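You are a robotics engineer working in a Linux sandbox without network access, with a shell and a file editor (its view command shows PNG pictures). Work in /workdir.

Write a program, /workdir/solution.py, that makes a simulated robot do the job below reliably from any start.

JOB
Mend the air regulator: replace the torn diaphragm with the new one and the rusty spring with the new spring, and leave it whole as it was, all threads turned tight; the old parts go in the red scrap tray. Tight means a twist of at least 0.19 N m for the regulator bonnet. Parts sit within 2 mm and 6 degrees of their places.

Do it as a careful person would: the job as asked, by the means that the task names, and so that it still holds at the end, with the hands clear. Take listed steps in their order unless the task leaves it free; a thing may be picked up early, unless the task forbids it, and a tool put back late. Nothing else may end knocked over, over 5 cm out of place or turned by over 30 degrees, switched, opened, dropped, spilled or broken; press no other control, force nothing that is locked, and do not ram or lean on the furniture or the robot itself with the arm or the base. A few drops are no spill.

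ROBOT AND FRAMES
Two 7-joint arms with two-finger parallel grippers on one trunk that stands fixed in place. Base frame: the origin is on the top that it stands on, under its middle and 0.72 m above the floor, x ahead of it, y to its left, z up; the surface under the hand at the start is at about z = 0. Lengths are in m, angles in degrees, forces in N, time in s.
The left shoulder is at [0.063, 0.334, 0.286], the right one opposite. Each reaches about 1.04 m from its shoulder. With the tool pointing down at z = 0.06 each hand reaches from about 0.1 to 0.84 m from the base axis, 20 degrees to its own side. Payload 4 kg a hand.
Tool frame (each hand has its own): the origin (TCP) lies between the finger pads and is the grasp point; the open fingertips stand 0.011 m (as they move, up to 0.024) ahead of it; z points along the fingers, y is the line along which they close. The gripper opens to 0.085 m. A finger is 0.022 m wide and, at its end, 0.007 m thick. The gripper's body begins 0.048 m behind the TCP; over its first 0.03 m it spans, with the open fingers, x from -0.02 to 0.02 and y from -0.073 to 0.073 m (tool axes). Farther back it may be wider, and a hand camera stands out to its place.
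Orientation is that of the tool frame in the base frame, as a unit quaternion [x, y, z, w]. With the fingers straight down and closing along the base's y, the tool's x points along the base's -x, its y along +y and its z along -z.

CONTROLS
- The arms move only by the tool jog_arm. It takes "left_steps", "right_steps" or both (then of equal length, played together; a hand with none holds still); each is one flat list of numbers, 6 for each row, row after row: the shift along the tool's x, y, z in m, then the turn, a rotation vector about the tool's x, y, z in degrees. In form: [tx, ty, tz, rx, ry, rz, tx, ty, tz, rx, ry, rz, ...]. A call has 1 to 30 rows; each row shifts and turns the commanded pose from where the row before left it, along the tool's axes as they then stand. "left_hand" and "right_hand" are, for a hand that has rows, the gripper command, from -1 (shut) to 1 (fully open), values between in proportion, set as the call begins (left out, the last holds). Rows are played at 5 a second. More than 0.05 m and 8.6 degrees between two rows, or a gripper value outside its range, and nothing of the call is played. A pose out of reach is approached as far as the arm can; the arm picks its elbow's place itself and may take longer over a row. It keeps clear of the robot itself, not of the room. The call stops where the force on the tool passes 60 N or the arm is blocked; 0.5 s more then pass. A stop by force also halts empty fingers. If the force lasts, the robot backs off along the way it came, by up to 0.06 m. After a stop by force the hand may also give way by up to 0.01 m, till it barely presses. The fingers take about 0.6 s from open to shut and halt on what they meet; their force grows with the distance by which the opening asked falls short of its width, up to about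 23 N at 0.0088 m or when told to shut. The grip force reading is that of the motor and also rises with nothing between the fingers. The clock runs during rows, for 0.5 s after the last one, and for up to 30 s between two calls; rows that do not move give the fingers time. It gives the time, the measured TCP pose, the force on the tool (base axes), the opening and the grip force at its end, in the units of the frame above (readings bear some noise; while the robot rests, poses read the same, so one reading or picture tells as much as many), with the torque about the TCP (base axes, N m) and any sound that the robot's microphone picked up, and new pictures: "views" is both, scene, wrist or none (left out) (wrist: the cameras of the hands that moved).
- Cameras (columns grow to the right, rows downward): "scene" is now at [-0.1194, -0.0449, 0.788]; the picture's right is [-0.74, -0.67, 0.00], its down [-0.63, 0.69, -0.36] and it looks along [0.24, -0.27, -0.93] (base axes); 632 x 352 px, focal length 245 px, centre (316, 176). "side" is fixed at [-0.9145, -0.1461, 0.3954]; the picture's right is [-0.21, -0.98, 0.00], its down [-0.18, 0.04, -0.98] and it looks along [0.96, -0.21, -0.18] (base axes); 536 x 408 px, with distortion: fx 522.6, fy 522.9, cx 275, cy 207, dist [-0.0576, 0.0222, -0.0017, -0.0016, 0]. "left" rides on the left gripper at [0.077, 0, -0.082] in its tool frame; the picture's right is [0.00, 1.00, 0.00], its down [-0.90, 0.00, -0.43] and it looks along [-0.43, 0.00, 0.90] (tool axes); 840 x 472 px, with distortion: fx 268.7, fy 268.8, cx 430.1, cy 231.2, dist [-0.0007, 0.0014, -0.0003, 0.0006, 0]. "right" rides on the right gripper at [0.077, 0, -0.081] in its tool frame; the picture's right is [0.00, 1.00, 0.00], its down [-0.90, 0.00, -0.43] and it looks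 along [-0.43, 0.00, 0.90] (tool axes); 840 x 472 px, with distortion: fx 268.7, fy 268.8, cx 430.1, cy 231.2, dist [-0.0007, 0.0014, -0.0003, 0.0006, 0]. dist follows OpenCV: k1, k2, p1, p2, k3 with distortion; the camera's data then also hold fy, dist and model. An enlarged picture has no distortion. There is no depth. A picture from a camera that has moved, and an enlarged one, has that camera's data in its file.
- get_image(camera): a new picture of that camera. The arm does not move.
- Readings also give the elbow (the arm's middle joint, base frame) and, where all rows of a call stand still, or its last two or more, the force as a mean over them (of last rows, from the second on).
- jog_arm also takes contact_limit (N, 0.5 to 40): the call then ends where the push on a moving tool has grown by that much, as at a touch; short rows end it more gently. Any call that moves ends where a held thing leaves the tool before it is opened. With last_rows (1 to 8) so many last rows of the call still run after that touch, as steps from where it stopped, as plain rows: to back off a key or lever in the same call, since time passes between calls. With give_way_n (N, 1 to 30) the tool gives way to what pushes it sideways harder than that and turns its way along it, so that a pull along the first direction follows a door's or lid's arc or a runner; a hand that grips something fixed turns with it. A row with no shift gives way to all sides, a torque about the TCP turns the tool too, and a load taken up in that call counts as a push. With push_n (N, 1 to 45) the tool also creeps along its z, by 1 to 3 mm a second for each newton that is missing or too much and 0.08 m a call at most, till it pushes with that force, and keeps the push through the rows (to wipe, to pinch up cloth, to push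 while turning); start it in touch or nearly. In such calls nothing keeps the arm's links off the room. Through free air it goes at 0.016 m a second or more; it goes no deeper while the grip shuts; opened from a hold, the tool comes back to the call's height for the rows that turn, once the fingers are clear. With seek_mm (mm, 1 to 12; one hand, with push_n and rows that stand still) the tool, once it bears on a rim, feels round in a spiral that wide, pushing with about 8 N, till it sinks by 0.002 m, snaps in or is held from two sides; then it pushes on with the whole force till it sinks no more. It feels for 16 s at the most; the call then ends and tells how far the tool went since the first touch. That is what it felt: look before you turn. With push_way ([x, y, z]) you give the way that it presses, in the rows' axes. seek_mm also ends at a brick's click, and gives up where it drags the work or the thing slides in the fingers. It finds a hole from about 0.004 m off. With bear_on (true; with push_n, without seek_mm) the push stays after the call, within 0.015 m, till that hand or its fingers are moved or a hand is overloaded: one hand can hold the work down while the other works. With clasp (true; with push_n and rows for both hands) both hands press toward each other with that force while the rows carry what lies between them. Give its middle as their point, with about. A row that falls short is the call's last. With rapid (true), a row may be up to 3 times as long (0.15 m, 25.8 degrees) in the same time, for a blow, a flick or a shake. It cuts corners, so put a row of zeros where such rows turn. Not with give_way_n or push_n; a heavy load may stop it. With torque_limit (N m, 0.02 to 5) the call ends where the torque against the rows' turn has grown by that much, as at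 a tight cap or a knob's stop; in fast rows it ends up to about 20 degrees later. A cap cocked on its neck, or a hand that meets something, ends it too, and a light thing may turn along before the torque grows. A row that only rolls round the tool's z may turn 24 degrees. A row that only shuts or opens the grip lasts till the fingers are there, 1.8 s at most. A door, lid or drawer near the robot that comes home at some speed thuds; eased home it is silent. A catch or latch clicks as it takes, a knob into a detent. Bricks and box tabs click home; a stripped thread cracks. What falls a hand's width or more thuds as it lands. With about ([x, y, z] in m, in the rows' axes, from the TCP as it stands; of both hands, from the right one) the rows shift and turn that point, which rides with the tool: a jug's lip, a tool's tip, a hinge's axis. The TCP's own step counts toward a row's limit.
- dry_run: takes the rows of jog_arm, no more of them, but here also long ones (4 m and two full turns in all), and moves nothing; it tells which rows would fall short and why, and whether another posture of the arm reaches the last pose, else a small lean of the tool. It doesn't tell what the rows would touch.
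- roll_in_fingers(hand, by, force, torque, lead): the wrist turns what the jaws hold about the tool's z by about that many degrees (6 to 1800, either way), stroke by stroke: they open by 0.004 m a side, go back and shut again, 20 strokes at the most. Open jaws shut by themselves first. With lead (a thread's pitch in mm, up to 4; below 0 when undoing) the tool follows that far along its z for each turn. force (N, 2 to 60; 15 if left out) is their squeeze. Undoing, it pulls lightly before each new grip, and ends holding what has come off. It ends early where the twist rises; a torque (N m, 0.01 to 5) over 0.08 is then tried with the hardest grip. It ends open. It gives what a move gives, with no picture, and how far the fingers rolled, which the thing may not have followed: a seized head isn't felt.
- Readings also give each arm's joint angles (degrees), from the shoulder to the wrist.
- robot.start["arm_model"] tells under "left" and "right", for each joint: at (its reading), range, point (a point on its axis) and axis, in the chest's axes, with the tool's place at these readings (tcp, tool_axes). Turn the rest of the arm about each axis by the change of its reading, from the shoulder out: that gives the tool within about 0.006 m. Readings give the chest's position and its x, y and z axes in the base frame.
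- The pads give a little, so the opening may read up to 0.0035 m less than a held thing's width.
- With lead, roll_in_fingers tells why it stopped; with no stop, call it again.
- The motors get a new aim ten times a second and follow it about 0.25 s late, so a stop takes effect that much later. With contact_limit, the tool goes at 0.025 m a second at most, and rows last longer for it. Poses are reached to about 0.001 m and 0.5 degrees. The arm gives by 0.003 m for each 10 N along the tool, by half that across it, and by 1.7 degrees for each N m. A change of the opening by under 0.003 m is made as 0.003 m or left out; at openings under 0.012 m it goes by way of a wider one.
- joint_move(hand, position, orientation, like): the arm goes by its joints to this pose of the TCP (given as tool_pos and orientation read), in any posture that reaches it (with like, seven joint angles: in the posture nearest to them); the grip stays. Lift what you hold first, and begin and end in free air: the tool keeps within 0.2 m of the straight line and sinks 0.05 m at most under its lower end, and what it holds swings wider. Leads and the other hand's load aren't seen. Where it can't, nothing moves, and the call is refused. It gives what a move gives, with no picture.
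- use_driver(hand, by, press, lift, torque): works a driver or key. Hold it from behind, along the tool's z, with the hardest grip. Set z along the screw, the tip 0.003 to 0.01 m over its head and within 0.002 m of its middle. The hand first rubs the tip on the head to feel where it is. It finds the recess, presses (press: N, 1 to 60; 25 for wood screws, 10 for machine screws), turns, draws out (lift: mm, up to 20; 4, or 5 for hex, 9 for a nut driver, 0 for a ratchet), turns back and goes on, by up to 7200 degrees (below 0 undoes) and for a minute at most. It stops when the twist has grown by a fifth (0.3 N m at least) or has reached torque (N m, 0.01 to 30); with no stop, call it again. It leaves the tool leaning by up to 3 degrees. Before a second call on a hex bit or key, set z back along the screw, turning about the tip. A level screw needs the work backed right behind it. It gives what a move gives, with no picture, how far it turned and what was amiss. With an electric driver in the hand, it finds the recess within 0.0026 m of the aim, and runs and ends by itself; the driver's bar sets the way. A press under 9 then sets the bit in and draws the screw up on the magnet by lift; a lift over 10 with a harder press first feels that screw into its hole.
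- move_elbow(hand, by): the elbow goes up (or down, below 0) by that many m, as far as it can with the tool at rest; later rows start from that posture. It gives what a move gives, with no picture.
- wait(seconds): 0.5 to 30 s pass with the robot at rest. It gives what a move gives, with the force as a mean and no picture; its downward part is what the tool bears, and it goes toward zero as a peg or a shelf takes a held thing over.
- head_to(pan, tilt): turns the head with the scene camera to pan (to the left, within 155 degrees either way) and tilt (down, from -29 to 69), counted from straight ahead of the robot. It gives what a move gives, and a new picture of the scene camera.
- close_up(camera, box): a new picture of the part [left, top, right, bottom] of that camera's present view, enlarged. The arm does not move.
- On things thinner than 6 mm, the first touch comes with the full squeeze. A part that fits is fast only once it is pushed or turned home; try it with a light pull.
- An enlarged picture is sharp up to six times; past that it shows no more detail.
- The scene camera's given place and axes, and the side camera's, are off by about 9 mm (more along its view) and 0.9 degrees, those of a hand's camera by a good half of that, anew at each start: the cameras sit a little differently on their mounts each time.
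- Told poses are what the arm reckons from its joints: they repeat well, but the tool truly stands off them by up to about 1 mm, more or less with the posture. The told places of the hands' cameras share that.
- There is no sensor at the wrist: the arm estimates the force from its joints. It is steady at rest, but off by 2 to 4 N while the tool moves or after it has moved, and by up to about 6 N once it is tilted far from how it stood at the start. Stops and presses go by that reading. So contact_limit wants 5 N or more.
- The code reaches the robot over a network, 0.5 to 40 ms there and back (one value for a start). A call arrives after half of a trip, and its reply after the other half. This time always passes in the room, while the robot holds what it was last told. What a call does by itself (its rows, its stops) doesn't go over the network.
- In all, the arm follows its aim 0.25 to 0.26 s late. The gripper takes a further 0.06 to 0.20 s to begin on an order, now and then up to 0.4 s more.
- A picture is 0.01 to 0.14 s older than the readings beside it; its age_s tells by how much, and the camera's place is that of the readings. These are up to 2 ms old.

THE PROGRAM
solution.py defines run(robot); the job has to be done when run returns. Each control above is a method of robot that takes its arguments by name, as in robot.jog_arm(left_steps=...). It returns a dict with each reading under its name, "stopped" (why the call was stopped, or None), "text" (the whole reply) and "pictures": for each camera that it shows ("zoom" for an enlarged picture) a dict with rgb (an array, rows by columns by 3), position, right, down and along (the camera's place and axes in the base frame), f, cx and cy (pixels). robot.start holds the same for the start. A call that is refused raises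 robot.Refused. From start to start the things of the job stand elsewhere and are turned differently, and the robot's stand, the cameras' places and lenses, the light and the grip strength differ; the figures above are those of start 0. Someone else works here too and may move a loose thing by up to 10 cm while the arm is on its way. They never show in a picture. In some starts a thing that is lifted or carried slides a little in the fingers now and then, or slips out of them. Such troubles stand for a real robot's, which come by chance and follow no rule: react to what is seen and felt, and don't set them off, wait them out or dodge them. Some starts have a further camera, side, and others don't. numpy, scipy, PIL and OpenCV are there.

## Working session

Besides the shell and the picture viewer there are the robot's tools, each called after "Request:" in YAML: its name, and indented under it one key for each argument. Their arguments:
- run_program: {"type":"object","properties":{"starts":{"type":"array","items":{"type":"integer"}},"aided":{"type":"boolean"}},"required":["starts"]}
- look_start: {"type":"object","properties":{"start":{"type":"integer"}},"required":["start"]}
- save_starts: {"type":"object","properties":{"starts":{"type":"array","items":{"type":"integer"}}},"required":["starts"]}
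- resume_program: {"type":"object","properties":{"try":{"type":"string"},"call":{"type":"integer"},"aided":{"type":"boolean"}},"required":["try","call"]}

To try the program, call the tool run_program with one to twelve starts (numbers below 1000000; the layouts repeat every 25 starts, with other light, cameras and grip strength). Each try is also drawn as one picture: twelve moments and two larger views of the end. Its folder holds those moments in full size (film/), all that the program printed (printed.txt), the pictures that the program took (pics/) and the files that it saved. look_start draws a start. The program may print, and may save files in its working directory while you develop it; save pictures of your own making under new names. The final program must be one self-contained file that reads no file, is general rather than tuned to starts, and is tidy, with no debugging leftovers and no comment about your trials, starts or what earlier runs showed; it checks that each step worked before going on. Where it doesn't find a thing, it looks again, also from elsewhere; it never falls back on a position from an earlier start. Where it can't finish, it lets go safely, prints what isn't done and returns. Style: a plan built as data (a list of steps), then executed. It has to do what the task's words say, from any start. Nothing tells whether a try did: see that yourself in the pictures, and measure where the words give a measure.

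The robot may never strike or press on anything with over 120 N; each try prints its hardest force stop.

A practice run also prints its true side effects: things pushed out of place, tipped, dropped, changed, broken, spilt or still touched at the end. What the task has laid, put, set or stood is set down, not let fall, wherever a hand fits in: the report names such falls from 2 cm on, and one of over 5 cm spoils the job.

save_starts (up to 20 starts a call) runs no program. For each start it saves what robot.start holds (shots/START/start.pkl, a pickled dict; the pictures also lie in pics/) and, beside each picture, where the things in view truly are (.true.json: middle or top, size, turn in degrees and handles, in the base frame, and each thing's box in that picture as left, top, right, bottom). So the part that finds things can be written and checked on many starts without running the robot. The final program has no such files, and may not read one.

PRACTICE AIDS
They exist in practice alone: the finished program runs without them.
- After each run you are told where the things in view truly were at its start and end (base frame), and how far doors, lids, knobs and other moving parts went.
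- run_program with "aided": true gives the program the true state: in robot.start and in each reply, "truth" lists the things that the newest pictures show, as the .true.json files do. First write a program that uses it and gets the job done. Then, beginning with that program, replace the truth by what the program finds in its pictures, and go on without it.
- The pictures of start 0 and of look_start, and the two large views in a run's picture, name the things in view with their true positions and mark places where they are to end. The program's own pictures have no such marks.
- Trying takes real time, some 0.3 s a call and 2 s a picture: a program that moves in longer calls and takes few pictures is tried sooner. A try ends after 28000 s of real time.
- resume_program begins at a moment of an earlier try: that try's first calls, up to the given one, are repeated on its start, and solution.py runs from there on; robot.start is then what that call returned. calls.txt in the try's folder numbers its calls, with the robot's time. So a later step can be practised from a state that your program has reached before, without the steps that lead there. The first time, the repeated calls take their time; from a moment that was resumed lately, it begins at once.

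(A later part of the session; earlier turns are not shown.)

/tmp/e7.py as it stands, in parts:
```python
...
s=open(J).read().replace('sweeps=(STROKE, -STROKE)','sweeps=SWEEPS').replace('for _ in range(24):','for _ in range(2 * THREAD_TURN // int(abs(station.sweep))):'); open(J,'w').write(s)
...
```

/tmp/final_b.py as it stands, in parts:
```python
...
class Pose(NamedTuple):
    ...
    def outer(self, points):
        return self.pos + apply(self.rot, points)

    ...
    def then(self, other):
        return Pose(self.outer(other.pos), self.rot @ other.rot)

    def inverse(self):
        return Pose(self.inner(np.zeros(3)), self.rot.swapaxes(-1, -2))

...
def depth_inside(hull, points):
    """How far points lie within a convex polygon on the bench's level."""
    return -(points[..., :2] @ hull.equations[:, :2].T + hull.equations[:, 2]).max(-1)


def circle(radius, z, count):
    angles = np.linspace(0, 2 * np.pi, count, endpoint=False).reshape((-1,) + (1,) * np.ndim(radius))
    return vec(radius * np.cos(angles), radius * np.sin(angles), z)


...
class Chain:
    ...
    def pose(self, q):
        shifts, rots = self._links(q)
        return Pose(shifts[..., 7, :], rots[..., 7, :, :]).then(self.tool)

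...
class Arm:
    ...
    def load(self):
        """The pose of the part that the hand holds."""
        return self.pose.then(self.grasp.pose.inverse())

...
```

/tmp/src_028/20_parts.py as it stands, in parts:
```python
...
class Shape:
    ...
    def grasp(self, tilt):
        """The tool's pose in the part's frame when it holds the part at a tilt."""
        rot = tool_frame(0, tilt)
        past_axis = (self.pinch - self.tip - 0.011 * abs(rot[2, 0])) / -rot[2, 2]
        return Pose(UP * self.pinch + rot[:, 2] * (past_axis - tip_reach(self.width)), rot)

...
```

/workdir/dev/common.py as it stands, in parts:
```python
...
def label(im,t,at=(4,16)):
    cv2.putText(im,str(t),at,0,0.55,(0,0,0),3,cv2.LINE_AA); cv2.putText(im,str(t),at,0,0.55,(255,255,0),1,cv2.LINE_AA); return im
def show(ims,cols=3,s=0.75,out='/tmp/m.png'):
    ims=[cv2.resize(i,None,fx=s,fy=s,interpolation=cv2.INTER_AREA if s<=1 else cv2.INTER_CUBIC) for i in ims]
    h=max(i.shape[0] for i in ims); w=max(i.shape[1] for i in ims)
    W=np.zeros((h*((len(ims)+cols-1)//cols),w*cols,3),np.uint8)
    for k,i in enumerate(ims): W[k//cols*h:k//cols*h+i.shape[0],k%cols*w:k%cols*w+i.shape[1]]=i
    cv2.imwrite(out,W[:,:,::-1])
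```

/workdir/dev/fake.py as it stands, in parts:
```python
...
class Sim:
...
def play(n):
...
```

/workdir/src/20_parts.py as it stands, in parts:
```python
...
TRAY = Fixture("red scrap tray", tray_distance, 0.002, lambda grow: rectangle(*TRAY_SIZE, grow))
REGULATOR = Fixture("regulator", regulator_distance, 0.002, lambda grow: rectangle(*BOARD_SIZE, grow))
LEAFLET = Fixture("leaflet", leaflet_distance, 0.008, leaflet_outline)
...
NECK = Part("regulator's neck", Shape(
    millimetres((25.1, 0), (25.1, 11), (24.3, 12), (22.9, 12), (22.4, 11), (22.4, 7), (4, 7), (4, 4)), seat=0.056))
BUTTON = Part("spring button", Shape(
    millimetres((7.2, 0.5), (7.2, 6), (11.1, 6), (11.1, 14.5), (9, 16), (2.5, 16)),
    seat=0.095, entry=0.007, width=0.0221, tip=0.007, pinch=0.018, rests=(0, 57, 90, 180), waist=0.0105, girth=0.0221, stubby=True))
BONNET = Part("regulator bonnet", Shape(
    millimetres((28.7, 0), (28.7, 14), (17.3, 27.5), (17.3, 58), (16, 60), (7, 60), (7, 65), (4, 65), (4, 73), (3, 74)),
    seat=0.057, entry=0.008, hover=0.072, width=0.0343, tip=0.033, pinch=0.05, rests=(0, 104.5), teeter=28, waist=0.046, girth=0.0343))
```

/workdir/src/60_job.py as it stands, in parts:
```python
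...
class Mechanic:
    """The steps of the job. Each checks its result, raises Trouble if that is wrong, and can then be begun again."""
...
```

```bash
cd /workdir; cat dev/fake.py; echo ------; cat dev/t_mc5.py; echo -----; cat dev/t_plan.py; echo ----; cat dev/sum.sh; cat build.sh; nproc
```

```text
# kinematic stand-in for checking the program's logic and routes without the simulator
exec(open('/workdir/dev/t_plan.py').read().split("if __name__")[0])
class Sim:
    Refused=KeyError
    def __init__(s,n):
        s.start=pickle.load(open(f'shots/{n}/start.pkl','rb')); s.r=dict(s.start,stopped=None); s.t=0; s.swings=0
    def jog_arm(s,**k):
        h='left' if 'left_steps' in k else 'right'; arm=[a for a in s.m.arms if a.hand==h][0]; rows=np.reshape(k[h+'_steps'],(-1,6))
        assert norm(rows[:,:3]).max()<=.05 and norm(rows[:,3:]).max()<=8.6 and len(rows)<=30
        p=arm.pose; q=arm.q[None]
        if 'torque_limit' in k and s.bump():
            p=p.changed(np.r_[rows[0,:3],np.radians(rows[0,3:])]); s.set(h,p,arm.chain.step(q,Pose(p.pos[None],p.rot[None]))[0][0]); return dict(s.r,stopped='torque')
        for w in rows:
            p=p.changed(np.r_[w[:3],np.radians(w[3:])])
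            for _ in range(3): q,e=arm.chain.step(q,Pose(p.pos[None],p.rot[None]))
        s.t+=.5+.2*len(rows); s.set(h,p,q[0])
        if h+'_hand' in k: s.r[h+'_width']=(k[h+'_hand']+1)/2*.085 or s.w
        return dict(s.r,stopped='touch' if k.get('contact_limit')==5 and s.touch(h,arm) else None)
    def touch(s,h,arm):
        p=Pose(np.array(s.r[h+'_tool_pos']),Rotation.from_quat(s.r[h+'_orientation']).as_matrix()).raised(.009); q=s.r[h+'_joint angles'][None]
        for _ in range(3): q,e=arm.chain.step(q,Pose(p.pos[None],p.rot[None]))
        s.set(h,p,q[0]); return True
    def bump(s): return s.m.threaded>1040
    def set(s,h,p,q): s.r.update({h+'_tool_pos':p.pos,h+'_orientation':Rotation.from_matrix(p.rot).as_quat(),h+'_joint angles':q})
    def joint_move(s,hand,position,orientation,like):
        s.t+=abs(np.array(like)-s.r[hand+'_joint angles']).max()/19+.7; s.swings+=1
        s.set(hand,Pose(np.array(position),Rotation.from_quat(orientation).as_matrix()),np.array(like)); return s.r
    def wait(s,seconds): return s.r
def play(n):
    sim=Sim(n); m=sim.m=Mechanic(sim); room=room_of(n%25); m.places.update(room.places); pic=room.pic
    m.bare=pic.ground[bare_bench(pic,pic.covered_by(room.robot_balls(),0.003))]; m.room.bound(m.bare)
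    for p in (NECK,TORN_DIAPHRAGM,RUSTY_SPRING,BUTTON,BONNET): m.places[p]=room.axis.raised(p.shape.seat)
    def meas(arm,part,guess,*a,**k):
        if part is not NECK: sim.w=part.shape.width
        return arm.load() if arm.held is part else guess.pose
    m.measure=meas; m.scrap=None; Mechanic.scrap2=lambda m,p: m.set_down(m.bring(m.tray_site(p))); m.check_seat=lambda *a: None; ch=m.choose; marks=[]
    def choose(part,*a,**k):
        s=ch(part,*a,**k); marks.append(f"{'S' if abs(s.sweep)==60 else ''}{s.arm.hand[0]}{np.degrees(np.arctan2(-s.grasp.pose.rot[2,0],-s.grasp.pose.rot[2,2])):.0f}:{s.mark:.2f}"); return s
    m.choose=choose; t0=time.time(); rt=m.room.route; fails=[]
    def route(*a):
        r=rt(*a); fails.append(not r); return r
    m.room.route=route
    for words,step,*a in PLAN[6:]:
        try: (Mechanic.scrap2 if words.startswith('scrap') else step)(m,*a)
        except Trouble as e: print('   TROUBLE',words,e); break
    print(n,*(marks if len(sys.argv)<8 else [min(marks,key=lambda s:s[-4:],default='')]),f"noroute {sum(fails)} sim {sim.t:.0f}s swings {sim.swings} cpu {time.time()-t0:.0f}")
if __name__=='__main__':
    for n in map(int,sys.argv[1:]) if len(sys.argv)>1 else range(25): play(n)
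------
exec(open('/workdir/dev/t_mc2.py').read().split("\nif __na"+"me__=='__main__':\n    from multi")[0])
from multiprocessing import Pool
sp=Room.spare
def f(seed):
    out=[]
    for fing,rest in ((0,0),(.008,0),(0,.008),(.008,.008),(.03,.03)):
        sim,m,part=case(seed)
        def spare(self,arm,q,in_tool,ignore=()):
            s=sp(self,arm,q,in_tool,ignore); s[:,-12:]+=fing; s[:,:-12]+=rest; return s
        Room.spare=spare; m.approach=lambda s: (_ for _ in ()).throw(ValueError(s.mark)); sim.w=0.
        try: Mechanic.dislodge(m,part); out.append(0)
        except ValueError as e: out.append(round(float(e.args[0]),3))
        Room.spare=sp
    return seed,part.name,out
for r in Pool(2).map(f,eval(sys.argv[1]),1): print(*r)
-----
exec(open('/workdir/dev/common.py').read())
class Fake:
    def __init__(s,n): s.start=pickle.load(open(f'shots/{n}/start.pkl','rb'))
def room_of(s):
    d=survey_data(s); T=truth_of(s); r=Fake(s); arms=[Arm(r,h) for h in ('left','right')]; room=Room(arms)
    pic=Picture(d['head'],told_pose(d['head'])); robot=pic.covered_by(room.robot_balls(),0.003); bare=bare_bench(pic,robot)
    room.bound(pic.ground[bare]); P=lambda n:Pose(T[n][0],about_z(T[n][1]))
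    room.places={TRAY:P('scrap'),REGULATOR:P('regulator bonnet'),NEW_DIAPHRAGM:P('new diaphragm'),NEW_SPRING:P('new spring')}
    unseen=robot|~pic.area_of(pic.ground[bare])|pic.area_of(P('scrap').outer(TRAY.outline(.02)))|pic.area_of(P('regulator bonnet').outer(np.vstack([REGULATOR.outline(.02),UP*.13])))
    room.axis=Pose(room.places[REGULATOR].pos)
    room.places[REGULATOR]=room.places[REGULATOR].spun(180).then(Pose(vec(0,0.006)))
    room.pic=pic
    room.places[LEAFLET]=find_leaflet(pic,unseen)
    return room
if __name__=='__main__':
  TILTS=(-30,-15,0,15,30,40)
  for s in map(int,sys.argv[1:]) if len(sys.argv)>1 else range(25):
    t0=time.time(); room=room_of(s); R=room.axis; out=[]
    for arm in room.arms:
        arm.width=0.05
        out.append(f"{arm.hand[0]}: screw "+' '.join(f"{max(room.station(arm,BONNET.shape,[R.raised(.057)],BONNET.shape.grasp(t),sweep=STROKE).mark,0):.2f}" for t in (-30,-20,-10,0,10,20,30)))
    print(s,*out)
    for name,shape,a,b,ign in (('tornD',DIAPHRAGM,[R.raised(.063)],[Pose(room.places[TRAY].outer(vec(0,y,.004))) for y in (-.03,.03)],()),('newD',DIAPHRAGM,[R.raised(.063)],[room.places[NEW_DIAPHRAGM]],(NEW_DIAPHRAGM,)),('newS',SPRING,[R.raised(.067)],[room.places[NEW_SPRING]],(NEW_SPRING,))):
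        o=sorted(((min(room.station(arm,shape,x,shape.grasp(t),ign).mark for x in (a,b))*np.exp(-abs(t)/60),arm.hand[0],t) for arm in room.arms for t in TILTS),reverse=True)
        print('     ',name,*(f"{h}{t}:{m:.2f}" for m,h,t in o[:3]),end='')
    print('      t',round(time.time()-t0,1))
----
#!/bin/bash
# sum.sh RUN: one line per start and its troubles
for d in runs/$1_*; do f=$d/printed.txt; echo "== ${d##*start} done=$(grep -c '^Done' $f) refused=$(grep -c REFUSED $f) weak=$(grep -E '^  M[0-9]+ .* ok ' $f | grep -oE 'sup=0\.2[0-7]' | wc -l)"; grep -E "Trouble|Not done|STOP.*(blocked|passed)|Error" $f | sed 's/while trying to //' | cut -c1-140; done
#!/bin/bash
cd /workdir; python - "$@" <<'PY'
import glob,sys
s='\n\n\n'.join(open(f).read().strip('\n') for f in sorted(glob.glob('src/*.py')))+'\n'
for f in sys.argv[1:]: s+=open(f).read()
open('solution.py','w').write(s); compile(s,'solution.py','exec'); print(len(s.split('\n')),'lines')
PY
2
```

```bash
cd /workdir; cat dev/dropper1.py; echo -----; cat dev/logger.py; ls -la dev/*.py -t | head -20; cat src/10_kin.py | sed -n 1,258p
```

```text
# ======================= development only: lets one part fall on its way, to practise the recovery
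DROP = dict(rng=None, armed=False)
_swing, _attempt = Arm.swing, attempt
def attempt(mechanic, words, step, *arguments):
    if DROP['rng'] is None:
        DROP['rng'] = np.random.default_rng(int(abs(mechanic.robot.start['pictures']['scene']['rgb'].sum())) + DROP_SEED)
        DROP['words'] = DROP['rng'].choice(DROP_STEPS)
    DROP['armed'] = words == DROP['words']
    return _attempt(mechanic, words, step, *arguments)
def _drop_swing(self, q, goal=None):
    rng = DROP['rng']
    if self.held and DROP['armed'] and (goal is not None or rng.random() < 0.5):
        DROP['armed'] = False; part = self.held
        _swing(self, self.q + (q - self.q) * rng.uniform(0.25, 1.0))
        j = lambda rows, **k: self.robot.jog_arm(**{f"{self.hand}_steps": np.ravel(rows).tolist()}, **{f"{self.hand}_{a}": b for a, b in k.items()})
        row = np.array([0, 0, 0, rng.uniform(-4, 4), rng.choice([-1, 1]) * rng.uniform(2, 5), 0])
        j([row] * 4); print(f"  DROP {part.name} from {self.load().pos}")
        j([[0] * 6] * 3, hand=2 * (self.width + 0.02) / FULL_OPENING - 1)
        self.note(j([-row] * 4 + [[0] * 6], hand=-1))
    return _swing(self, q, goal)
Arm.swing = _drop_swing
DROP_SEED = 1
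DROP_STEPS = ["lay the bonnet aside", "lay the spring button aside", "fit the new diaphragm", "fit the new spring"]
-----


# ======================= development logging (never part of the final program)
import pickle, time, os
np.set_printoptions(precision=4, suppress=True, linewidth=220)
_run, _measure, _mm = run, measure, Mechanic.measure
LOG = dict(truth={}, t=0, n=0, calls=0)
def _tr(name):
    t = LOG['truth'].get(name)
    return t and f"{t.get('centre') or t.get('top')} z{t.get('foot_top_z')} yaw{t.get('yaw')} tilt{t.get('tilt')} @{t['t']:.0f}"
class Proxy:
    def __init__(s, r): s.r = r; s.start = r.start; s.Refused = r.Refused; s.see(r.start)
    def see(s, r):
        LOG['t'] = r.get('time_s', LOG['t'])
        for t in r.get('truth', []):
            old = LOG['truth'].get(t['name']); LOG['truth'][t['name']] = dict(t, t=LOG['t'])
            if old and t['name'] in ('scrap',) and norm(np.array(old['top']) - t['top']) > .003: print('  MOVED tray', old['top'], t['top'], LOG['t'])
    def __getattr__(s, name):
        def call(**kw):
            try: r = getattr(s.r, name)(**kw)
            except s.Refused as e: print('  REFUSED', name, e, kw.get('like')); raise
            if name == 'joint_move' and abs(np.array(kw['like']) - r[kw['hand'] + '_joint angles']).max() > 10: print('  WILD', kw['like'])
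            s.see(r); LOG['calls'] += 1
            if name in ('close_up', 'get_image'): LOG['raw'] = list(r['pictures'].values())[0]; return r
            if name == 'wait': return r
            h = kw.get('hand') or ('left' if 'left_steps' in kw else 'right')
            extra = [l for l in r['text'].split('\n') if not l.startswith(('left_', 'right_', 'chest', 'head', 'time_s', 'truth')) and 'joints allow' not in l and l.strip()]
            opts = {k: round(v, 3) for k, v in kw.items() if isinstance(v, (int, float))}
            st = np.reshape(kw.get(h + '_steps', [0] * 6), (-1, 6))
            R = Rotation.from_quat(r[h + '_orientation']).as_matrix()
            print(f"  #{LOG['calls']} {r['time_s']:.1f} {name[:5]} {h[0]} n{len(st)} {opts} p={np.array(r[h+'_tool_pos'])} yaw={np.degrees(np.arctan2(R[0,1],-R[1,1])):.1f} tilt={np.degrees(np.arctan2(-R[2,0],-R[2,2])):.1f} F={r[h+'_wrist_force']} T={r[h+'_wrist_torque']} w={r[h+'_width']} g={r[h+'_gripper_force']}"
                  + (f" q={r[h+'_joint angles']}" if name == 'joint_move' else '') + (f" STOP {r['stopped'][:100]}" if r['stopped'] else ''), *[l[:200] for l in extra if not r['stopped'] or r['stopped'][:30] not in l])
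            return r
        return call
def measure(picture, shape, guess, hidden):
    out = _measure(picture, shape, guess, hidden); LOG['m'].append((*out, guess)); return out
def _logged(self, arm, part, *guesses):
    t0 = time.process_time(); LOG['m'] = []; out = _mm(self, arm, part, *guesses); pose, sup, (guess, spread, _) = max(LOG['m'], key=lambda m: m[1])
    name = 'regulator bonnet' if part is NECK else part.name; t = LOG['truth'].get(name); err = ''
    if part is NECK and 'axis' in LOG: err = (pose.pos - LOG['axis']) * 1000
    elif t:
        c = np.array(t.get('centre') or t['top']); H = dict(diap=.018, spri=.034, butt=.016, bonn=.074)[name.split()[-1][:4]]
        if part is BONNET and 'axis' not in LOG: LOG['axis'] = at_height(c, .056)
        err = (pose.outer(UP * H / 2) - (at_height(c, np.mean(t['foot_top_z'])) if 'centre' not in t else c)) * 1000
    by = {}
    for p, s, g in LOG['m']: k = round(tilt_of(g.pose)) if len(guesses) > 2 else len(by); by[k] = round(float(max(by.get(k, 0), s)), 2)
    print(f"  M{LOG['n']} {part.name}{' HELD' if arm.held is part else ''} sup={sup:.2f} {'ok' if out else 'NO'} {by if len(by) > 1 else ''} pos={pose.pos} tilt={tilt_of(pose):.1f} moved={((pose.pos-(arm.load() if arm.held is part else guess).pos)*1000).round(1)} err={np.round(err,1) if len(err) else ''} truth={_tr(name) if part is not NECK else ''} cpu={time.process_time()-t0:.1f}")
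    raw = dict(LOG['raw']); raw['rgb'] = cv2.imencode('.png', raw['rgb'])[1]
    with open('measures.pkl', 'ab') as f:
        pickle.dump(dict(n=LOG['n'], t=LOG['t'], raw=raw, camera=tuple(arm.camera), places={k.name: tuple(v) for k, v in self.places.items() if v and k not in self.astray}, pose=tuple(arm.pose), width=arm.width, hand=arm.hand, held=arm.held and arm.held.name, grasp=arm.grasp and tuple(arm.grasp.pose),
                         part=part.name, guess=tuple(guess), spread=spread, guesses=[(tuple(g.pose), g.spread, g.doubt) for g in guesses], found=tuple(pose), support=sup, truth=dict(LOG['truth']), axis=LOG.get('axis')), f)
    LOG['n'] += 1
    return out
Mechanic.measure = _logged
_gl = Arm.glance
def _glance(self):
    pic = _gl(self); raw = dict(LOG['raw']); raw['rgb'] = cv2.imencode('.png', raw['rgb'])[1]; m = LOG['mech']
    with open('glances.pkl', 'ab') as f:
        pickle.dump(dict(n=LOG['n'], raw=raw, camera=tuple(self.camera), pose=tuple(self.pose), places={k.name: tuple(v) for k, v in m.places.items()}, astray=[p.name for p in m.astray], balls=m.room.robot_balls(), bench=m.room.bench and m.room.bench.points[m.room.bench.vertices], truth=dict(LOG['truth'])), f)
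    print(f"  GLANCE {self.hand} from {pic.camera.pos}")
    return pic
Arm.glance = _glance
_init = Mechanic.__init__
def _minit(self, robot): _init(self, robot); LOG['mech'] = self
Mechanic.__init__ = _minit
_ch = Mechanic.choose
def _choose(self, part, *a, **k):
    t0 = time.process_time(); s = _ch(self, part, *a, **k); R = s.spot.then(s.grasp.pose).rot
    print(f"  CHOOSE {part.name} {s.arm.hand} mark={s.mark:.2f} lean={np.degrees(np.arctan2(-R[2,0],-R[2,2])):.0f} rest={tilt_of(s.spot):.0f} cpu={time.process_time()-t0:.1f}"); return s
Mechanic.choose = _choose
_bo = Mechanic.get_clear
def _get_clear(self):
    self.robot.get_image(camera='scene'); [self.robot.get_image(camera=a.hand) for a in self.arms]
    for n in LOG['truth']:
        if LOG['truth'][n].get('tilt') is not None and 'leaflet' not in n: print('  AFTER', n, _tr(n))
    _bo(self)
Mechanic.get_clear = _get_clear
_ho = Mechanic.height_over
def _height_over(self, arm, spot):
    h = _ho(self, arm, spot); print(f"  left {h:.4f}"); return h
Mechanic.height_over = _height_over
def run(robot):
    try: _run(Proxy(robot))
    finally:
        for n in LOG['truth']: print('END', n, _tr(n))
        print(' ' * 2100)
-rw-r--r-- 1 agent agent  571 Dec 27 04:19 dev/shover.py
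-rw-r--r-- 1 agent agent  739 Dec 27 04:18 dev/t_mc5.py
-rw-r--r-- 1 agent agent  843 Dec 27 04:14 dev/t_mc4.py
-rw-r--r-- 1 agent agent 4255 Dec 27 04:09 dev/t_mc2.py
-rw-r--r-- 1 agent agent  301 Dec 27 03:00 dev/edge.py
-rw-r--r-- 1 agent agent 3400 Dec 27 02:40 dev/fake.py
-rw-r--r-- 1 agent agent  476 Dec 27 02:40 dev/t_bench3.py
-rw-r--r-- 1 agent agent 1333 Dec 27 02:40 dev/t_bench2.py
-rw-r--r-- 1 agent agent 1232 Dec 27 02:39 dev/t_bench.py
-rw-r--r-- 1 agent agent  816 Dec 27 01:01 dev/t_mc3.py
-rw-r--r-- 1 agent agent 2529 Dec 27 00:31 dev/t_map.py
-rw-r--r-- 1 agent agent 1853 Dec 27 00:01 dev/t_side.py
-rw-r--r-- 1 agent agent 2458 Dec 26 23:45 dev/t_var.py
-rw-r--r-- 1 agent agent  956 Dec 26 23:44 dev/t_btn.py
-rw-r--r-- 1 agent agent 6229 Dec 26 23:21 dev/logger.py
-rw-r--r-- 1 agent agent 1419 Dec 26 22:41 dev/dropper1.py
-rw-r--r-- 1 agent agent 2013 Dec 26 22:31 dev/t_rest.py
-rw-r--r-- 1 agent agent 1125 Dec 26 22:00 dev/t_state.py
-rw-r--r-- 1 agent agent 1031 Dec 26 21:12 dev/gv.py
-rw-r--r-- 1 agent agent 1321 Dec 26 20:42 dev/dropper.py
# --------------------------------------------------------------------------- geometry

UP = np.array([0.0, 0.0, 1.0])


def vec(x, y, z=0.0):
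    return np.stack(np.broadcast_arrays(x, y, z), -1).astype(float)


def at_height(point, z):
    return vec(point[..., 0], point[..., 1], z)


def norm(v):
    return np.linalg.norm(v, axis=-1)


def unit(v):
    return v / (norm(v)[..., None] + 1e-12)


def grid(*axes):
    return np.stack(np.meshgrid(*axes, indexing="ij"), -1).reshape(-1, len(axes))


def wrap(degrees):
    return (degrees + 180.0) % 360.0 - 180.0


def turn(rotvec):
    """Rotation matrices of rotation vectors (radians), for any leading shape."""
    return Rotation.from_rotvec(rotvec.reshape(-1, 3)).as_matrix().reshape(rotvec.shape + (3,))


def about_y(degrees):
    return turn(vec(0, np.radians(degrees), 0))


def about_z(degrees):
    return turn(vec(0, 0, np.radians(degrees)))


def apply(rot, points):
    return points @ rot.T if rot.ndim == 2 else (rot @ points[..., None])[..., 0]


def nearest_turn(rot, axis):
    """The rotation nearest to rot whose z lies along an axis."""
    hinge = np.cross(rot[:, 2], axis)
    return turn(unit(hinge) * np.arctan2(norm(hinge), rot[:, 2] @ axis)) @ rot


class Pose(NamedTuple):
    pos: np.ndarray
    rot: np.ndarray = np.eye(3)

    def outer(self, points):
        return self.pos + apply(self.rot, points)

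    def inner(self, points):
        return apply(self.rot.swapaxes(-1, -2), points - self.pos)

    def then(self, other):
        return Pose(self.outer(other.pos), self.rot @ other.rot)

    def inverse(self):
        return Pose(self.inner(np.zeros(3)), self.rot.swapaxes(-1, -2))

    def raised(self, height):
        return Pose(self.pos + UP * height, self.rot)

    def spun(self, degrees):
        """Turned about its own z."""
        return self.then(Pose(np.zeros(np.shape(degrees) + (3,)), about_z(degrees)))

    def at(self, index):
        return Pose(self.pos[index], self.rot[index])

    def changed(self, change):
        """Shifted and turned along its own axes by six numbers."""
        return self.then(Pose(change[..., :3], turn(change[..., 3:])))


def tool_frame(yaw, lean):
    """Fingers down, camera side towards the bearing yaw, the wrist leaning to that side."""
    return about_z(yaw) @ about_y(lean) @ np.diag([1.0, -1.0, -1.0])


def heading(pose):
    """The bearing of a frame whose y lies level."""
    return np.degrees(np.arctan2(-pose.rot[0, 1], pose.rot[1, 1]))


def tilt_of(pose):
    return np.degrees(np.arctan2(norm(pose.rot[:2, 2]), pose.rot[2, 2]))


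def outside(*excess):
    """Distance to a solid from the excesses along its perpendicular directions."""
    excess = np.stack(excess)
    return np.sqrt((np.maximum(excess, 0) ** 2).sum(0)) + np.minimum(excess.max(0), 0)


def box_distance(p, length, width, height):
    return outside(abs(p[..., 0]) - length / 2, abs(p[..., 1]) - width / 2, p[..., 2] - height)


def depth_inside(hull, points):
    """How far points lie within a convex polygon on the bench's level."""
    return -(points[..., :2] @ hull.equations[:, :2].T + hull.equations[:, 2]).max(-1)


def circle(radius, z, count):
    angles = np.linspace(0, 2 * np.pi, count, endpoint=False).reshape((-1,) + (1,) * np.ndim(radius))
    return vec(radius * np.cos(angles), radius * np.sin(angles), z)


def rectangle(length, width, z, grow=0.0):
    """Points along the sides of a level rectangle about the origin."""
    corners = vec(np.array([-1, 1, 1, -1]) * (length / 2 + grow), np.array([-1, -1, 1, 1]) * (width / 2 + grow), z)
    return np.linspace(corners, np.roll(corners, 1, 0), 12, endpoint=False).reshape(-1, 3)


def behind_solid(eye, points, encloses, step=0.001):
    """Which points have a solid, given by a test for its inside, on their line of sight."""
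    steps = np.minimum(np.arange(1, 100) * step, norm(eye - points)[:, None])
    return encloses(points[:, None] + unit(eye - points)[:, None] * steps[..., None]).any(1)


def balls_along(start, end, count, radius):
    return np.column_stack([np.linspace(start, end, count), np.full(count, radius)])


def behind_balls(eye, points, balls):
    """Which points have one of the balls [x, y, z, radius] on their line of sight."""
    rays, centres = points - eye, balls[:, :3] - eye
    along = np.clip(unit(rays) @ centres.T, 0, norm(rays)[:, None])
    nearest = norm(centres) ** 2 - 2 * along * (unit(rays) @ centres.T) + along ** 2
    return ((nearest < balls[:, 3] ** 2) & (norm(centres) > balls[:, 3] + 0.01)).any(1)


# --------------------------------------------------------------------------- the robot's body

MAST = np.vstack([balls_along(vec(0, 0, 0.02), vec(0, 0, 0.04), 2, 0.049),
                  balls_along(vec(-0.062, 0, 0.095), vec(0, 0, 0.07), 2, 0.036),
                  balls_along(vec(-0.04, -0.015, 0.098), vec(0.067, -0.015, 0.098), 9, 0.014),
                  balls_along(vec(-0.04, 0.015, 0.098), vec(0.067, 0.015, 0.098), 9, 0.014),
                  balls_along(vec(0, 0, 0.11), vec(-0.15, 0, 0.7), 28, 0.021),
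                  balls_along(vec(-0.16, 0, 0.79), vec(-0.11, 0, 0.79), 2, 0.07)])
FINGER_BALLS = 12


def tip_reach(opening):
    """How far the fingertips stand ahead of the TCP at this opening."""
    return np.sqrt(0.057 ** 2 - (opening / 2 - 0.0058) ** 2) - 0.0329


def finger_distance(p, opening):
    back, out = tip_reach(opening) - p[..., 2], abs(p[..., 1]) - opening / 2
    return outside(abs(p[..., 0]) - 0.012, -out - 0.0005, out - np.interp(back, (0.004, 0.03), (0.008, 0.03)), -back - 0.0005)


def hand_balls(opening):
    """Balls [x, y, z, radius] in the tool frame that cover the hand; the fingers come last."""
    y, tip = opening / 2, tip_reach(opening)
    body = [(0, -0.022, -0.07, 0.026), (0, 0.022, -0.07, 0.026), (0, 0, -0.12, 0.042),
            (0.085, 0, -0.098, 0.022), (0.056, 0, -0.116, 0.012), (-0.042, 0, -0.097, 0.021),
            (-0.042, 0, -0.115, 0.021)] + [(0.056, side, -0.148, 0.023) for side in (-0.03, 0, 0.03)]
    links = [balls_along(vec(0, s * (y + 0.024), tip - 0.044), vec(0, s * 0.056, -0.073), 4, 0.016) for s in (-1, 1)]
    fingers = grid((-0.005, 0.005), (-y - 0.006, y + 0.006), tip - np.array([0.006, 0.018, 0.03]), [0.0075])
    return np.vstack([body, *links, fingers])


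class Chain:
    """Kinematics of one arm; any number of postures go at once."""

    def __init__(self, start, hand):
        model = start["arm_model"][hand]
        chest = Pose(np.array(start["chest position"]), np.array(start["chest axes"]).T)
        self.rest = np.array(model["at"], float)
        self.limits = np.array(model["range"], float)
        self.points = chest.outer(np.array(model["point"]))
        self.axes = unit(apply(chest.rot, np.array(model["axis"])))
        self.tool = Pose(chest.outer(np.array(model["tcp"])),
                         Rotation.from_matrix(chest.rot @ np.array(model["tool_axes"]).T).as_matrix())
        self.shoulder = at_height(self.points[0], self.points[1, 2])
        self.sense = np.sign(self.axes[0, 2])
        shoulder, elbow, wrist = self.points[[1, 3, 5]]
        self.bones = norm(elbow - shoulder), norm(wrist - elbow), norm(self.tool.pos - wrist)
        foot = at_height(self.shoulder, 0.025)
        hinges = [balls_along(self.points[i] - self.axes[i] * half, self.points[i] + self.axes[i] * half, 2, radius)
                  for i, half, radius in ((1, 0.016, 0.052), (3, 0.022, 0.052), (5, 0.018, 0.042))]
        links = {0: [balls_along(foot, foot + UP * 0.21, 7, 0.049), balls_along(foot - vec(0.028, 0), foot + vec(-0.028, 0, 0.035), 2, 0.047)],
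                 1: [hinges[0]],
                 2: [balls_along(shoulder, elbow, 10, 0.052)[1:-1], hinges[1]],
                 4: [balls_along(elbow, wrist, 8, 0.048)[1:-1], hinges[2]],
                 6: [balls_along(wrist, self.tool.pos, 9, 0.04)[1:5]]}
        self.body = np.vstack([balls for link in links.values() for balls in link])
        self.link = np.concatenate([np.full(len(balls), i) for i, link in links.items() for balls in link])

    def _links(self, q):
        rot, shift = [np.broadcast_to(np.eye(3), q.shape[:-1] + (3, 3))], [np.zeros(q.shape[:-1] + (3,))]
        turns = turn(np.radians(q - self.rest)[..., None] * self.axes)
        for i, point in enumerate(self.points):
            shift.append(shift[-1] + apply(rot[-1], point - turns[..., i, :, :] @ point))
            rot.append(rot[-1] @ turns[..., i, :, :])
        return np.stack(shift, -2), np.stack(rot, -3)

    def pose(self, q):
        shifts, rots = self._links(q)
        return Pose(shifts[..., 7, :], rots[..., 7, :, :]).then(self.tool)

    def step(self, q, goal, free=np.ones(7)):
        """The postures after the least change of the free joints towards tool poses, and the errors before."""
        shifts, rots = self._links(q)
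        here = Pose(shifts[:, 7], rots[:, 7]).then(self.tool)
        axes = apply(rots[:, :7], self.axes)
        levers = here.pos[:, None] - apply(rots[:, :7], self.points) - shifts[:, :7]
        jac = np.concatenate([np.cross(axes, levers), axes], -1) * free[:, None]
        error = np.hstack([goal.pos - here.pos, Rotation.from_matrix(goal.rot @ here.rot.swapaxes(1, 2)).as_rotvec()])
        pull = np.linalg.solve(jac.swapaxes(1, 2) @ jac + 1e-5 * np.eye(6), error[..., None])
        return q + np.clip(np.degrees(jac @ pull)[..., 0], -30, 30), norm(error)

    def posture(self, goal):
        """Elbow-up joint angles for tool poses, and which of the poses are truly reached."""
        upper, fore, hand = self.bones
        to_wrist = goal.pos - goal.rot[:, :, 2] * hand - self.shoulder
        bearing = np.degrees(np.arctan2(to_wrist[:, 1], to_wrist[:, 0]))
        span = np.clip(norm(to_wrist), 0.2, upper + fore - 0.002)
        elbow = np.degrees(np.arccos((span ** 2 - upper ** 2 - fore ** 2) / (2 * upper * fore)))
        shoulder = np.degrees(np.arctan2(norm(to_wrist[:, :2]), to_wrist[:, 2])
                              - np.arccos((span ** 2 + upper ** 2 - fore ** 2) / (2 * span * upper)))
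        bend = (about_z(bearing) @ about_y(shoulder + elbow)).swapaxes(1, 2) @ goal.rot @ about_z(180)
        roll = np.degrees(np.arctan2(bend[:, 1, 2], bend[:, 0, 2]))
        pitch = np.degrees(np.arccos(np.clip(bend[:, 2, 2], -1, 1)))
        twist = np.degrees(np.arctan2(bend[:, 2, 1], -bend[:, 2, 0]))
        flip = abs(roll) > 90
        q = np.column_stack([self.sense * bearing, shoulder, 0 * bearing, elbow, -self.sense * (roll + 180 * flip),
                             np.where(flip, -pitch, pitch), -self.sense * (twist + 180 * flip)])
        for _ in range(4):
            q, error = self.step(q, goal, np.array([1.0, 1, 0, 1, 1, 1, 1]))
        return wrap(q), error < 1e-3

    def spare_angle(self, q):
        """Degrees left before a joint nears its limit or the elbow straightens."""
        spare = np.minimum(q - self.limits[:, 0], self.limits[:, 1] - q) - [10, 5, 10, 2, 10, 5, 12]
        return np.minimum(spare.min(-1), q[..., 3] - 14)

    def balls(self, q, in_tool):
        """The arm's balls from its foot outward, followed by those given in the tool frame."""
        shifts, rots = self._links(q)
        link = np.r_[self.link, np.full(len(in_tool), 7)]
        at_rest = np.vstack([self.body[:, :3], self.tool.outer(in_tool[:, :3])])
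        centres = apply(rots[..., link, :, :], at_rest) + shifts[..., link, :]
        radii = np.broadcast_to(np.r_[self.body[:, 3], in_tool[:, 3]][:, None], centres.shape[:-1] + (1,))
        return np.concatenate([centres, radii], -1)
```

```bash
cd /workdir; cat dev/common.py; cat > dev/t_carry.py <<'E'
# where are parts carried, relative to the bench's edge?
exec(open('/workdir/dev/fake.py').read().split("\nif __na"+"me__=='__main__':\n    for n in")[0])
TR={}
_jm,_jog=Sim.joint_move,Sim.jog_arm
def jm(s,hand,position,orientation,like):
    arm=[a for a in s.m.arms if a.hand==hand][0]; q0=np.array(s.r[hand+'_joint angles']); t0=s.t
    r=_jm(s,hand,position,orientation,like)
    if arm.held:
        q=np.linspace(q0,like,max(2,int((s.t-t0)*5))); p=arm.chain.pose(q).then(arm.grasp.pose.inverse()).pos
        TR.setdefault('p',[]).append((arm.held.name,p,depth_inside(s.m.room.bench,p)))
    TR['m']=s.m
    return r
Sim.joint_move=jm
_sd=Mechanic.set_down
def sd(m,st):
    if st.site.part in (BONNET,BUTTON): TR.setdefault('s',[]).append((st.site.part.name,st.spot.pos,depth_inside(m.room.bench,st.spot.pos)))
    return _sd(m,st)
Mechanic.set_down=sd
def one(n):
    TR.clear(); sys.argv=['x']*9; play(n); m=TR['m']
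    return dict(n=n,p=TR['p'],s=TR['s'],bench=m.room.bench.points[m.room.bench.vertices],places={k.name:tuple(v) for k,v in m.places.items()},neck=depth_inside(m.room.bench,m.places[NECK].pos))
if __name__=='__main__':
    from multiprocessing import Pool
    out=sys.argv[1]; R=Pool(2).map(one,range(25),1); pickle.dump(R,open(out,'wb'))
    for r in R:
        d=np.concatenate([x[2] for x in r['p']]); z=np.concatenate([x[1][:,2] for x in r['p']])
        print(r['n'],f"neck {r['neck']:.2f}",*(f"{a[-6:]} {c:.2f}" for a,b,c in r['s']),f"carry {len(d)/5:.0f}s  <.05: {(d<.05).sum()/5:.1f} <.1: {(d<.1).sum()/5:.1f} <.15: {(d<.15).sum()/5:.1f} min {d.min():.2f} zmean {z.mean():.2f} zmax {z.max():.2f}")
    d=np.concatenate([x[2] for r in R for x in r['p']]); z=np.concatenate([x[1][:,2] for r in R for x in r['p']])
    print('mean s',len(d)/125,[round((d<t).sum()/125,1) for t in (0,.05,.1,.15,.2)],z.mean())
E
time OMP_NUM_THREADS=1 python dev/t_carry.py /tmp/carry0.pkl 2>&1 | tail -60
```

```text
import re,glob,json,sys,pickle,time,os
os.chdir('/workdir')
for f in sorted(glob.glob('src/*.py')): exec(compile(open(f).read(),f,'exec'))
sys.path.insert(0,'dev'); from grid import load; from truth import truth_of
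np.set_printoptions(precision=4, suppress=True, linewidth=200)
NOMOUNT=Pose(np.zeros(3))
def survey_data(s): return pickle.load(open(f'data/survey{s}.pkl','rb'))
def view(pic,g=0.8): return (255*(pic.rgb/255)**g).astype(np.uint8)
def draw(pic,pts,col=(0,255,0),im=None,r=1):
    im=view(pic) if im is None else im
    for u,v in np.clip(pic.project(np.reshape(pts,(-1,3))),-1e4,1e4): cv2.circle(im,(int(u*16),int(v*16)),int(r*16),col,-1,cv2.LINE_AA,4)
    return im
def label(im,t,at=(4,16)):
    cv2.putText(im,str(t),at,0,0.55,(0,0,0),3,cv2.LINE_AA); cv2.putText(im,str(t),at,0,0.55,(255,255,0),1,cv2.LINE_AA); return im
def show(ims,cols=3,s=0.75,out='/tmp/m.png'):
    ims=[cv2.resize(i,None,fx=s,fy=s,interpolation=cv2.INTER_AREA if s<=1 else cv2.INTER_CUBIC) for i in ims]
    h=max(i.shape[0] for i in ims); w=max(i.shape[1] for i in ims)
    W=np.zeros((h*((len(ims)+cols-1)//cols),w*cols,3),np.uint8)
    for k,i in enumerate(ims): W[k//cols*h:k//cols*h+i.shape[0],k%cols*w:k%cols*w+i.shape[1]]=i
    cv2.imwrite(out,W[:,:,::-1])
1 l-0:0.75 noroute 0 sim 467s swings 36 cpu 13
3 r-0:0.84 noroute 0 sim 424s swings 29 cpu 10
5 l20:0.54 noroute 0 sim 433s swings 32 cpu 9
7 l30:0.87 noroute 0 sim 433s swings 33 cpu 9
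8 r10:0.79 noroute 0 sim 429s swings 32 cpu 10
10 l20:0.45 noroute 0 sim 428s swings 30 cpu 8
12 r20:0.66 noroute 0 sim 476s swings 39 cpu 12
14 l20:0.54 noroute 0 sim 441s swings 37 cpu 8
15 l20:0.53 noroute 0 sim 427s swings 30 cpu 7
17 l-0:0.26 noroute 0 sim 460s swings 37 cpu 14
19 r10:0.79 noroute 0 sim 445s swings 34 cpu 10
21 r30:0.81 noroute 0 sim 436s swings 33 cpu 9
23 l20:0.45 noroute 0 sim 446s swings 34 cpu 8
0 r40:0.43 noroute 0 sim 501s swings 39 cpu 10
2 l30:0.47 noroute 0 sim 485s swings 39 cpu 11
4 r10:0.79 noroute 0 sim 444s swings 33 cpu 11
6 l20:0.53 noroute 0 sim 482s swings 42 cpu 17
9 l10:0.63 noroute 0 sim 437s swings 33 cpu 9
11 l-0:0.88 noroute 0 sim 421s swings 32 cpu 9
13 l30:0.48 noroute 0 sim 502s swings 44 cpu 15
16 l30:0.86 noroute 0 sim 445s swings 32 cpu 8
18 r30:0.68 noroute 0 sim 466s swings 36 cpu 13
20 r10:0.79 noroute 0 sim 468s swings 33 cpu 11
22 l-0:0.88 noroute 0 sim 454s swings 40 cpu 12
24 l30:0.48 noroute 0 sim 442s swings 31 cpu 8
0 neck 0.18 bonnet 0.22 button 0.13 carry 56s  <.05: 0.2 <.1: 2.2 <.15: 14.6 min 0.03 zmean 0.12 zmax 0.23
1 neck 0.21 bonnet 0.09 button 0.20 carry 32s  <.05: 2.8 <.1: 6.6 <.15: 12.2 min -0.06 zmean 0.11 zmax 0.23
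2 neck 0.21 bonnet 0.11 button 0.24 carry 64s  <.05: 0.0 <.1: 0.0 <.15: 4.0 min 0.11 zmean 0.10 zmax 0.23
3 neck 0.19 bonnet 0.33 button 0.33 carry 24s  <.05: 0.0 <.1: 0.0 <.15: 0.0 min 0.17 zmean 0.11 zmax 0.16
4 neck 0.19 bonnet 0.29 button 0.09 carry 29s  <.05: 2.6 <.1: 8.0 <.15: 14.2 min -0.00 zmean 0.10 zmax 0.17
5 neck 0.21 bonnet 0.11 button 0.34 carry 30s  <.05: 0.0 <.1: 0.0 <.15: 1.8 min 0.11 zmean 0.12 zmax 0.23
6 neck 0.21 bonnet 0.11 button 0.17 carry 47s  <.05: 0.0 <.1: 0.2 <.15: 4.2 min 0.10 zmean 0.15 zmax 0.25
7 neck 0.19 bonnet 0.31 button 0.12 carry 30s  <.05: 6.4 <.1: 12.6 <.15: 19.6 min -0.04 zmean 0.11 zmax 0.17
8 neck 0.20 bonnet 0.21 button 0.11 carry 28s  <.05: 1.0 <.1: 3.8 <.15: 12.2 min 0.01 zmean 0.11 zmax 0.17
9 neck 0.23 bonnet 0.11 button 0.13 carry 34s  <.05: 0.0 <.1: 6.8 <.15: 16.4 min 0.06 zmean 0.10 zmax 0.22
10 neck 0.20 bonnet 0.10 button 0.34 carry 27s  <.05: 0.0 <.1: 0.4 <.15: 3.8 min 0.10 zmean 0.10 zmax 0.22
11 neck 0.20 bonnet 0.27 button 0.10 carry 27s  <.05: 0.0 <.1: 4.2 <.15: 13.2 min 0.09 zmean 0.10 zmax 0.19
12 neck 0.20 bonnet 0.08 button 0.17 carry 50s  <.05: 10.4 <.1: 21.2 <.15: 32.8 min 0.00 zmean 0.12 zmax 0.24
13 neck 0.21 bonnet 0.11 button 0.20 carry 72s  <.05: 0.0 <.1: 0.0 <.15: 3.0 min 0.11 zmean 0.12 zmax 0.28
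14 neck 0.23 bonnet 0.13 button 0.34 carry 33s  <.05: 0.0 <.1: 0.4 <.15: 3.4 min 0.10 zmean 0.11 zmax 0.23
15 neck 0.22 bonnet 0.33 button 0.16 carry 26s  <.05: 0.0 <.1: 0.0 <.15: 0.0 min 0.16 zmean 0.10 zmax 0.17
16 neck 0.20 bonnet 0.18 button 0.08 carry 37s  <.05: 7.8 <.1: 16.4 <.15: 27.2 min -0.03 zmean 0.10 zmax 0.20
17 neck 0.19 bonnet 0.10 button 0.32 carry 47s  <.05: 0.0 <.1: 0.6 <.15: 4.6 min 0.08 zmean 0.12 zmax 0.25
18 neck 0.18 bonnet 0.20 button 0.06 carry 34s  <.05: 7.4 <.1: 11.6 <.15: 17.2 min -0.09 zmean 0.10 zmax 0.17
19 neck 0.21 bonnet 0.09 button 0.26 carry 35s  <.05: 3.2 <.1: 15.8 <.15: 22.2 min 0.02 zmean 0.10 zmax 0.17
20 neck 0.21 bonnet 0.24 button 0.11 carry 35s  <.05: 0.0 <.1: 1.2 <.15: 11.0 min 0.08 zmean 0.12 zmax 0.21
21 neck 0.21 bonnet 0.07 button 0.07 carry 23s  <.05: 2.6 <.1: 10.4 <.15: 17.0 min -0.02 zmean 0.10 zmax 0.18
22 neck 0.20 bonnet 0.10 button 0.32 carry 27s  <.05: 0.0 <.1: 4.2 <.15: 8.8 min 0.08 zmean 0.11 zmax 0.17
23 neck 0.21 bonnet 0.12 button 0.18 carry 36s  <.05: 0.0 <.1: 1.2 <.15: 6.4 min 0.07 zmean 0.11 zmax 0.22
24 neck 0.19 bonnet 0.29 button 0.15 carry 42s  <.05: 0.2 <.1: 0.8 <.15: 1.8 min 0.04 zmean 0.12 zmax 0.23
mean s 37.0 [np.float64(0.6), np.float64(1.8), np.float64(5.1), np.float64(10.9), np.float64(18.6)] 0.11182473819576193
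real	2m18.644s
user	4m21.894s
sys	0m5.129s
```

```bash
cd /workdir; cat > dev/v_carry.py <<'E'
exec(open('/workdir/dev/common.py').read())
R=pickle.load(open(sys.argv[1],'rb')); ims=[]
for r in R:
    im=np.full((260,400,3),30,np.uint8); f=lambda p:np.round(np.column_stack([200-p[:,1]*300,90-p[:,0]*-300*-1+30])).astype(np.int32)
    cv2.polylines(im,[f(r['bench'])],True,(80,120,255),1)
    for k,fx in (('regulator',REGULATOR),('red scrap tray',TRAY),('leaflet',LEAFLET)):
        cv2.polylines(im,[f(Pose(*r['places'][k]).outer(fx.outline(0)))],True,(200,200,200),1)
    for c in ((0,0),(.063,.334),(.063,-.334)): cv2.circle(im,tuple(f(np.array([c]))[0].tolist()),15,(150,150,150),1)
    col={'regulator bonnet':(255,60,60),'spring button':(60,255,60)}
    for n,p,d in r['p']: cv2.polylines(im,[f(p)],False,col.get(n,(255,255,0)),1)
    for n,p,d in r['s']: cv2.circle(im,tuple(f(p[None])[0].tolist()),5,col[n],-1)
    ims.append(label(im,r['n']))
show(ims,5,1.0)
E
python dev/v_carry.py /tmp/carry0.pkl
```

```text
(no output)
```

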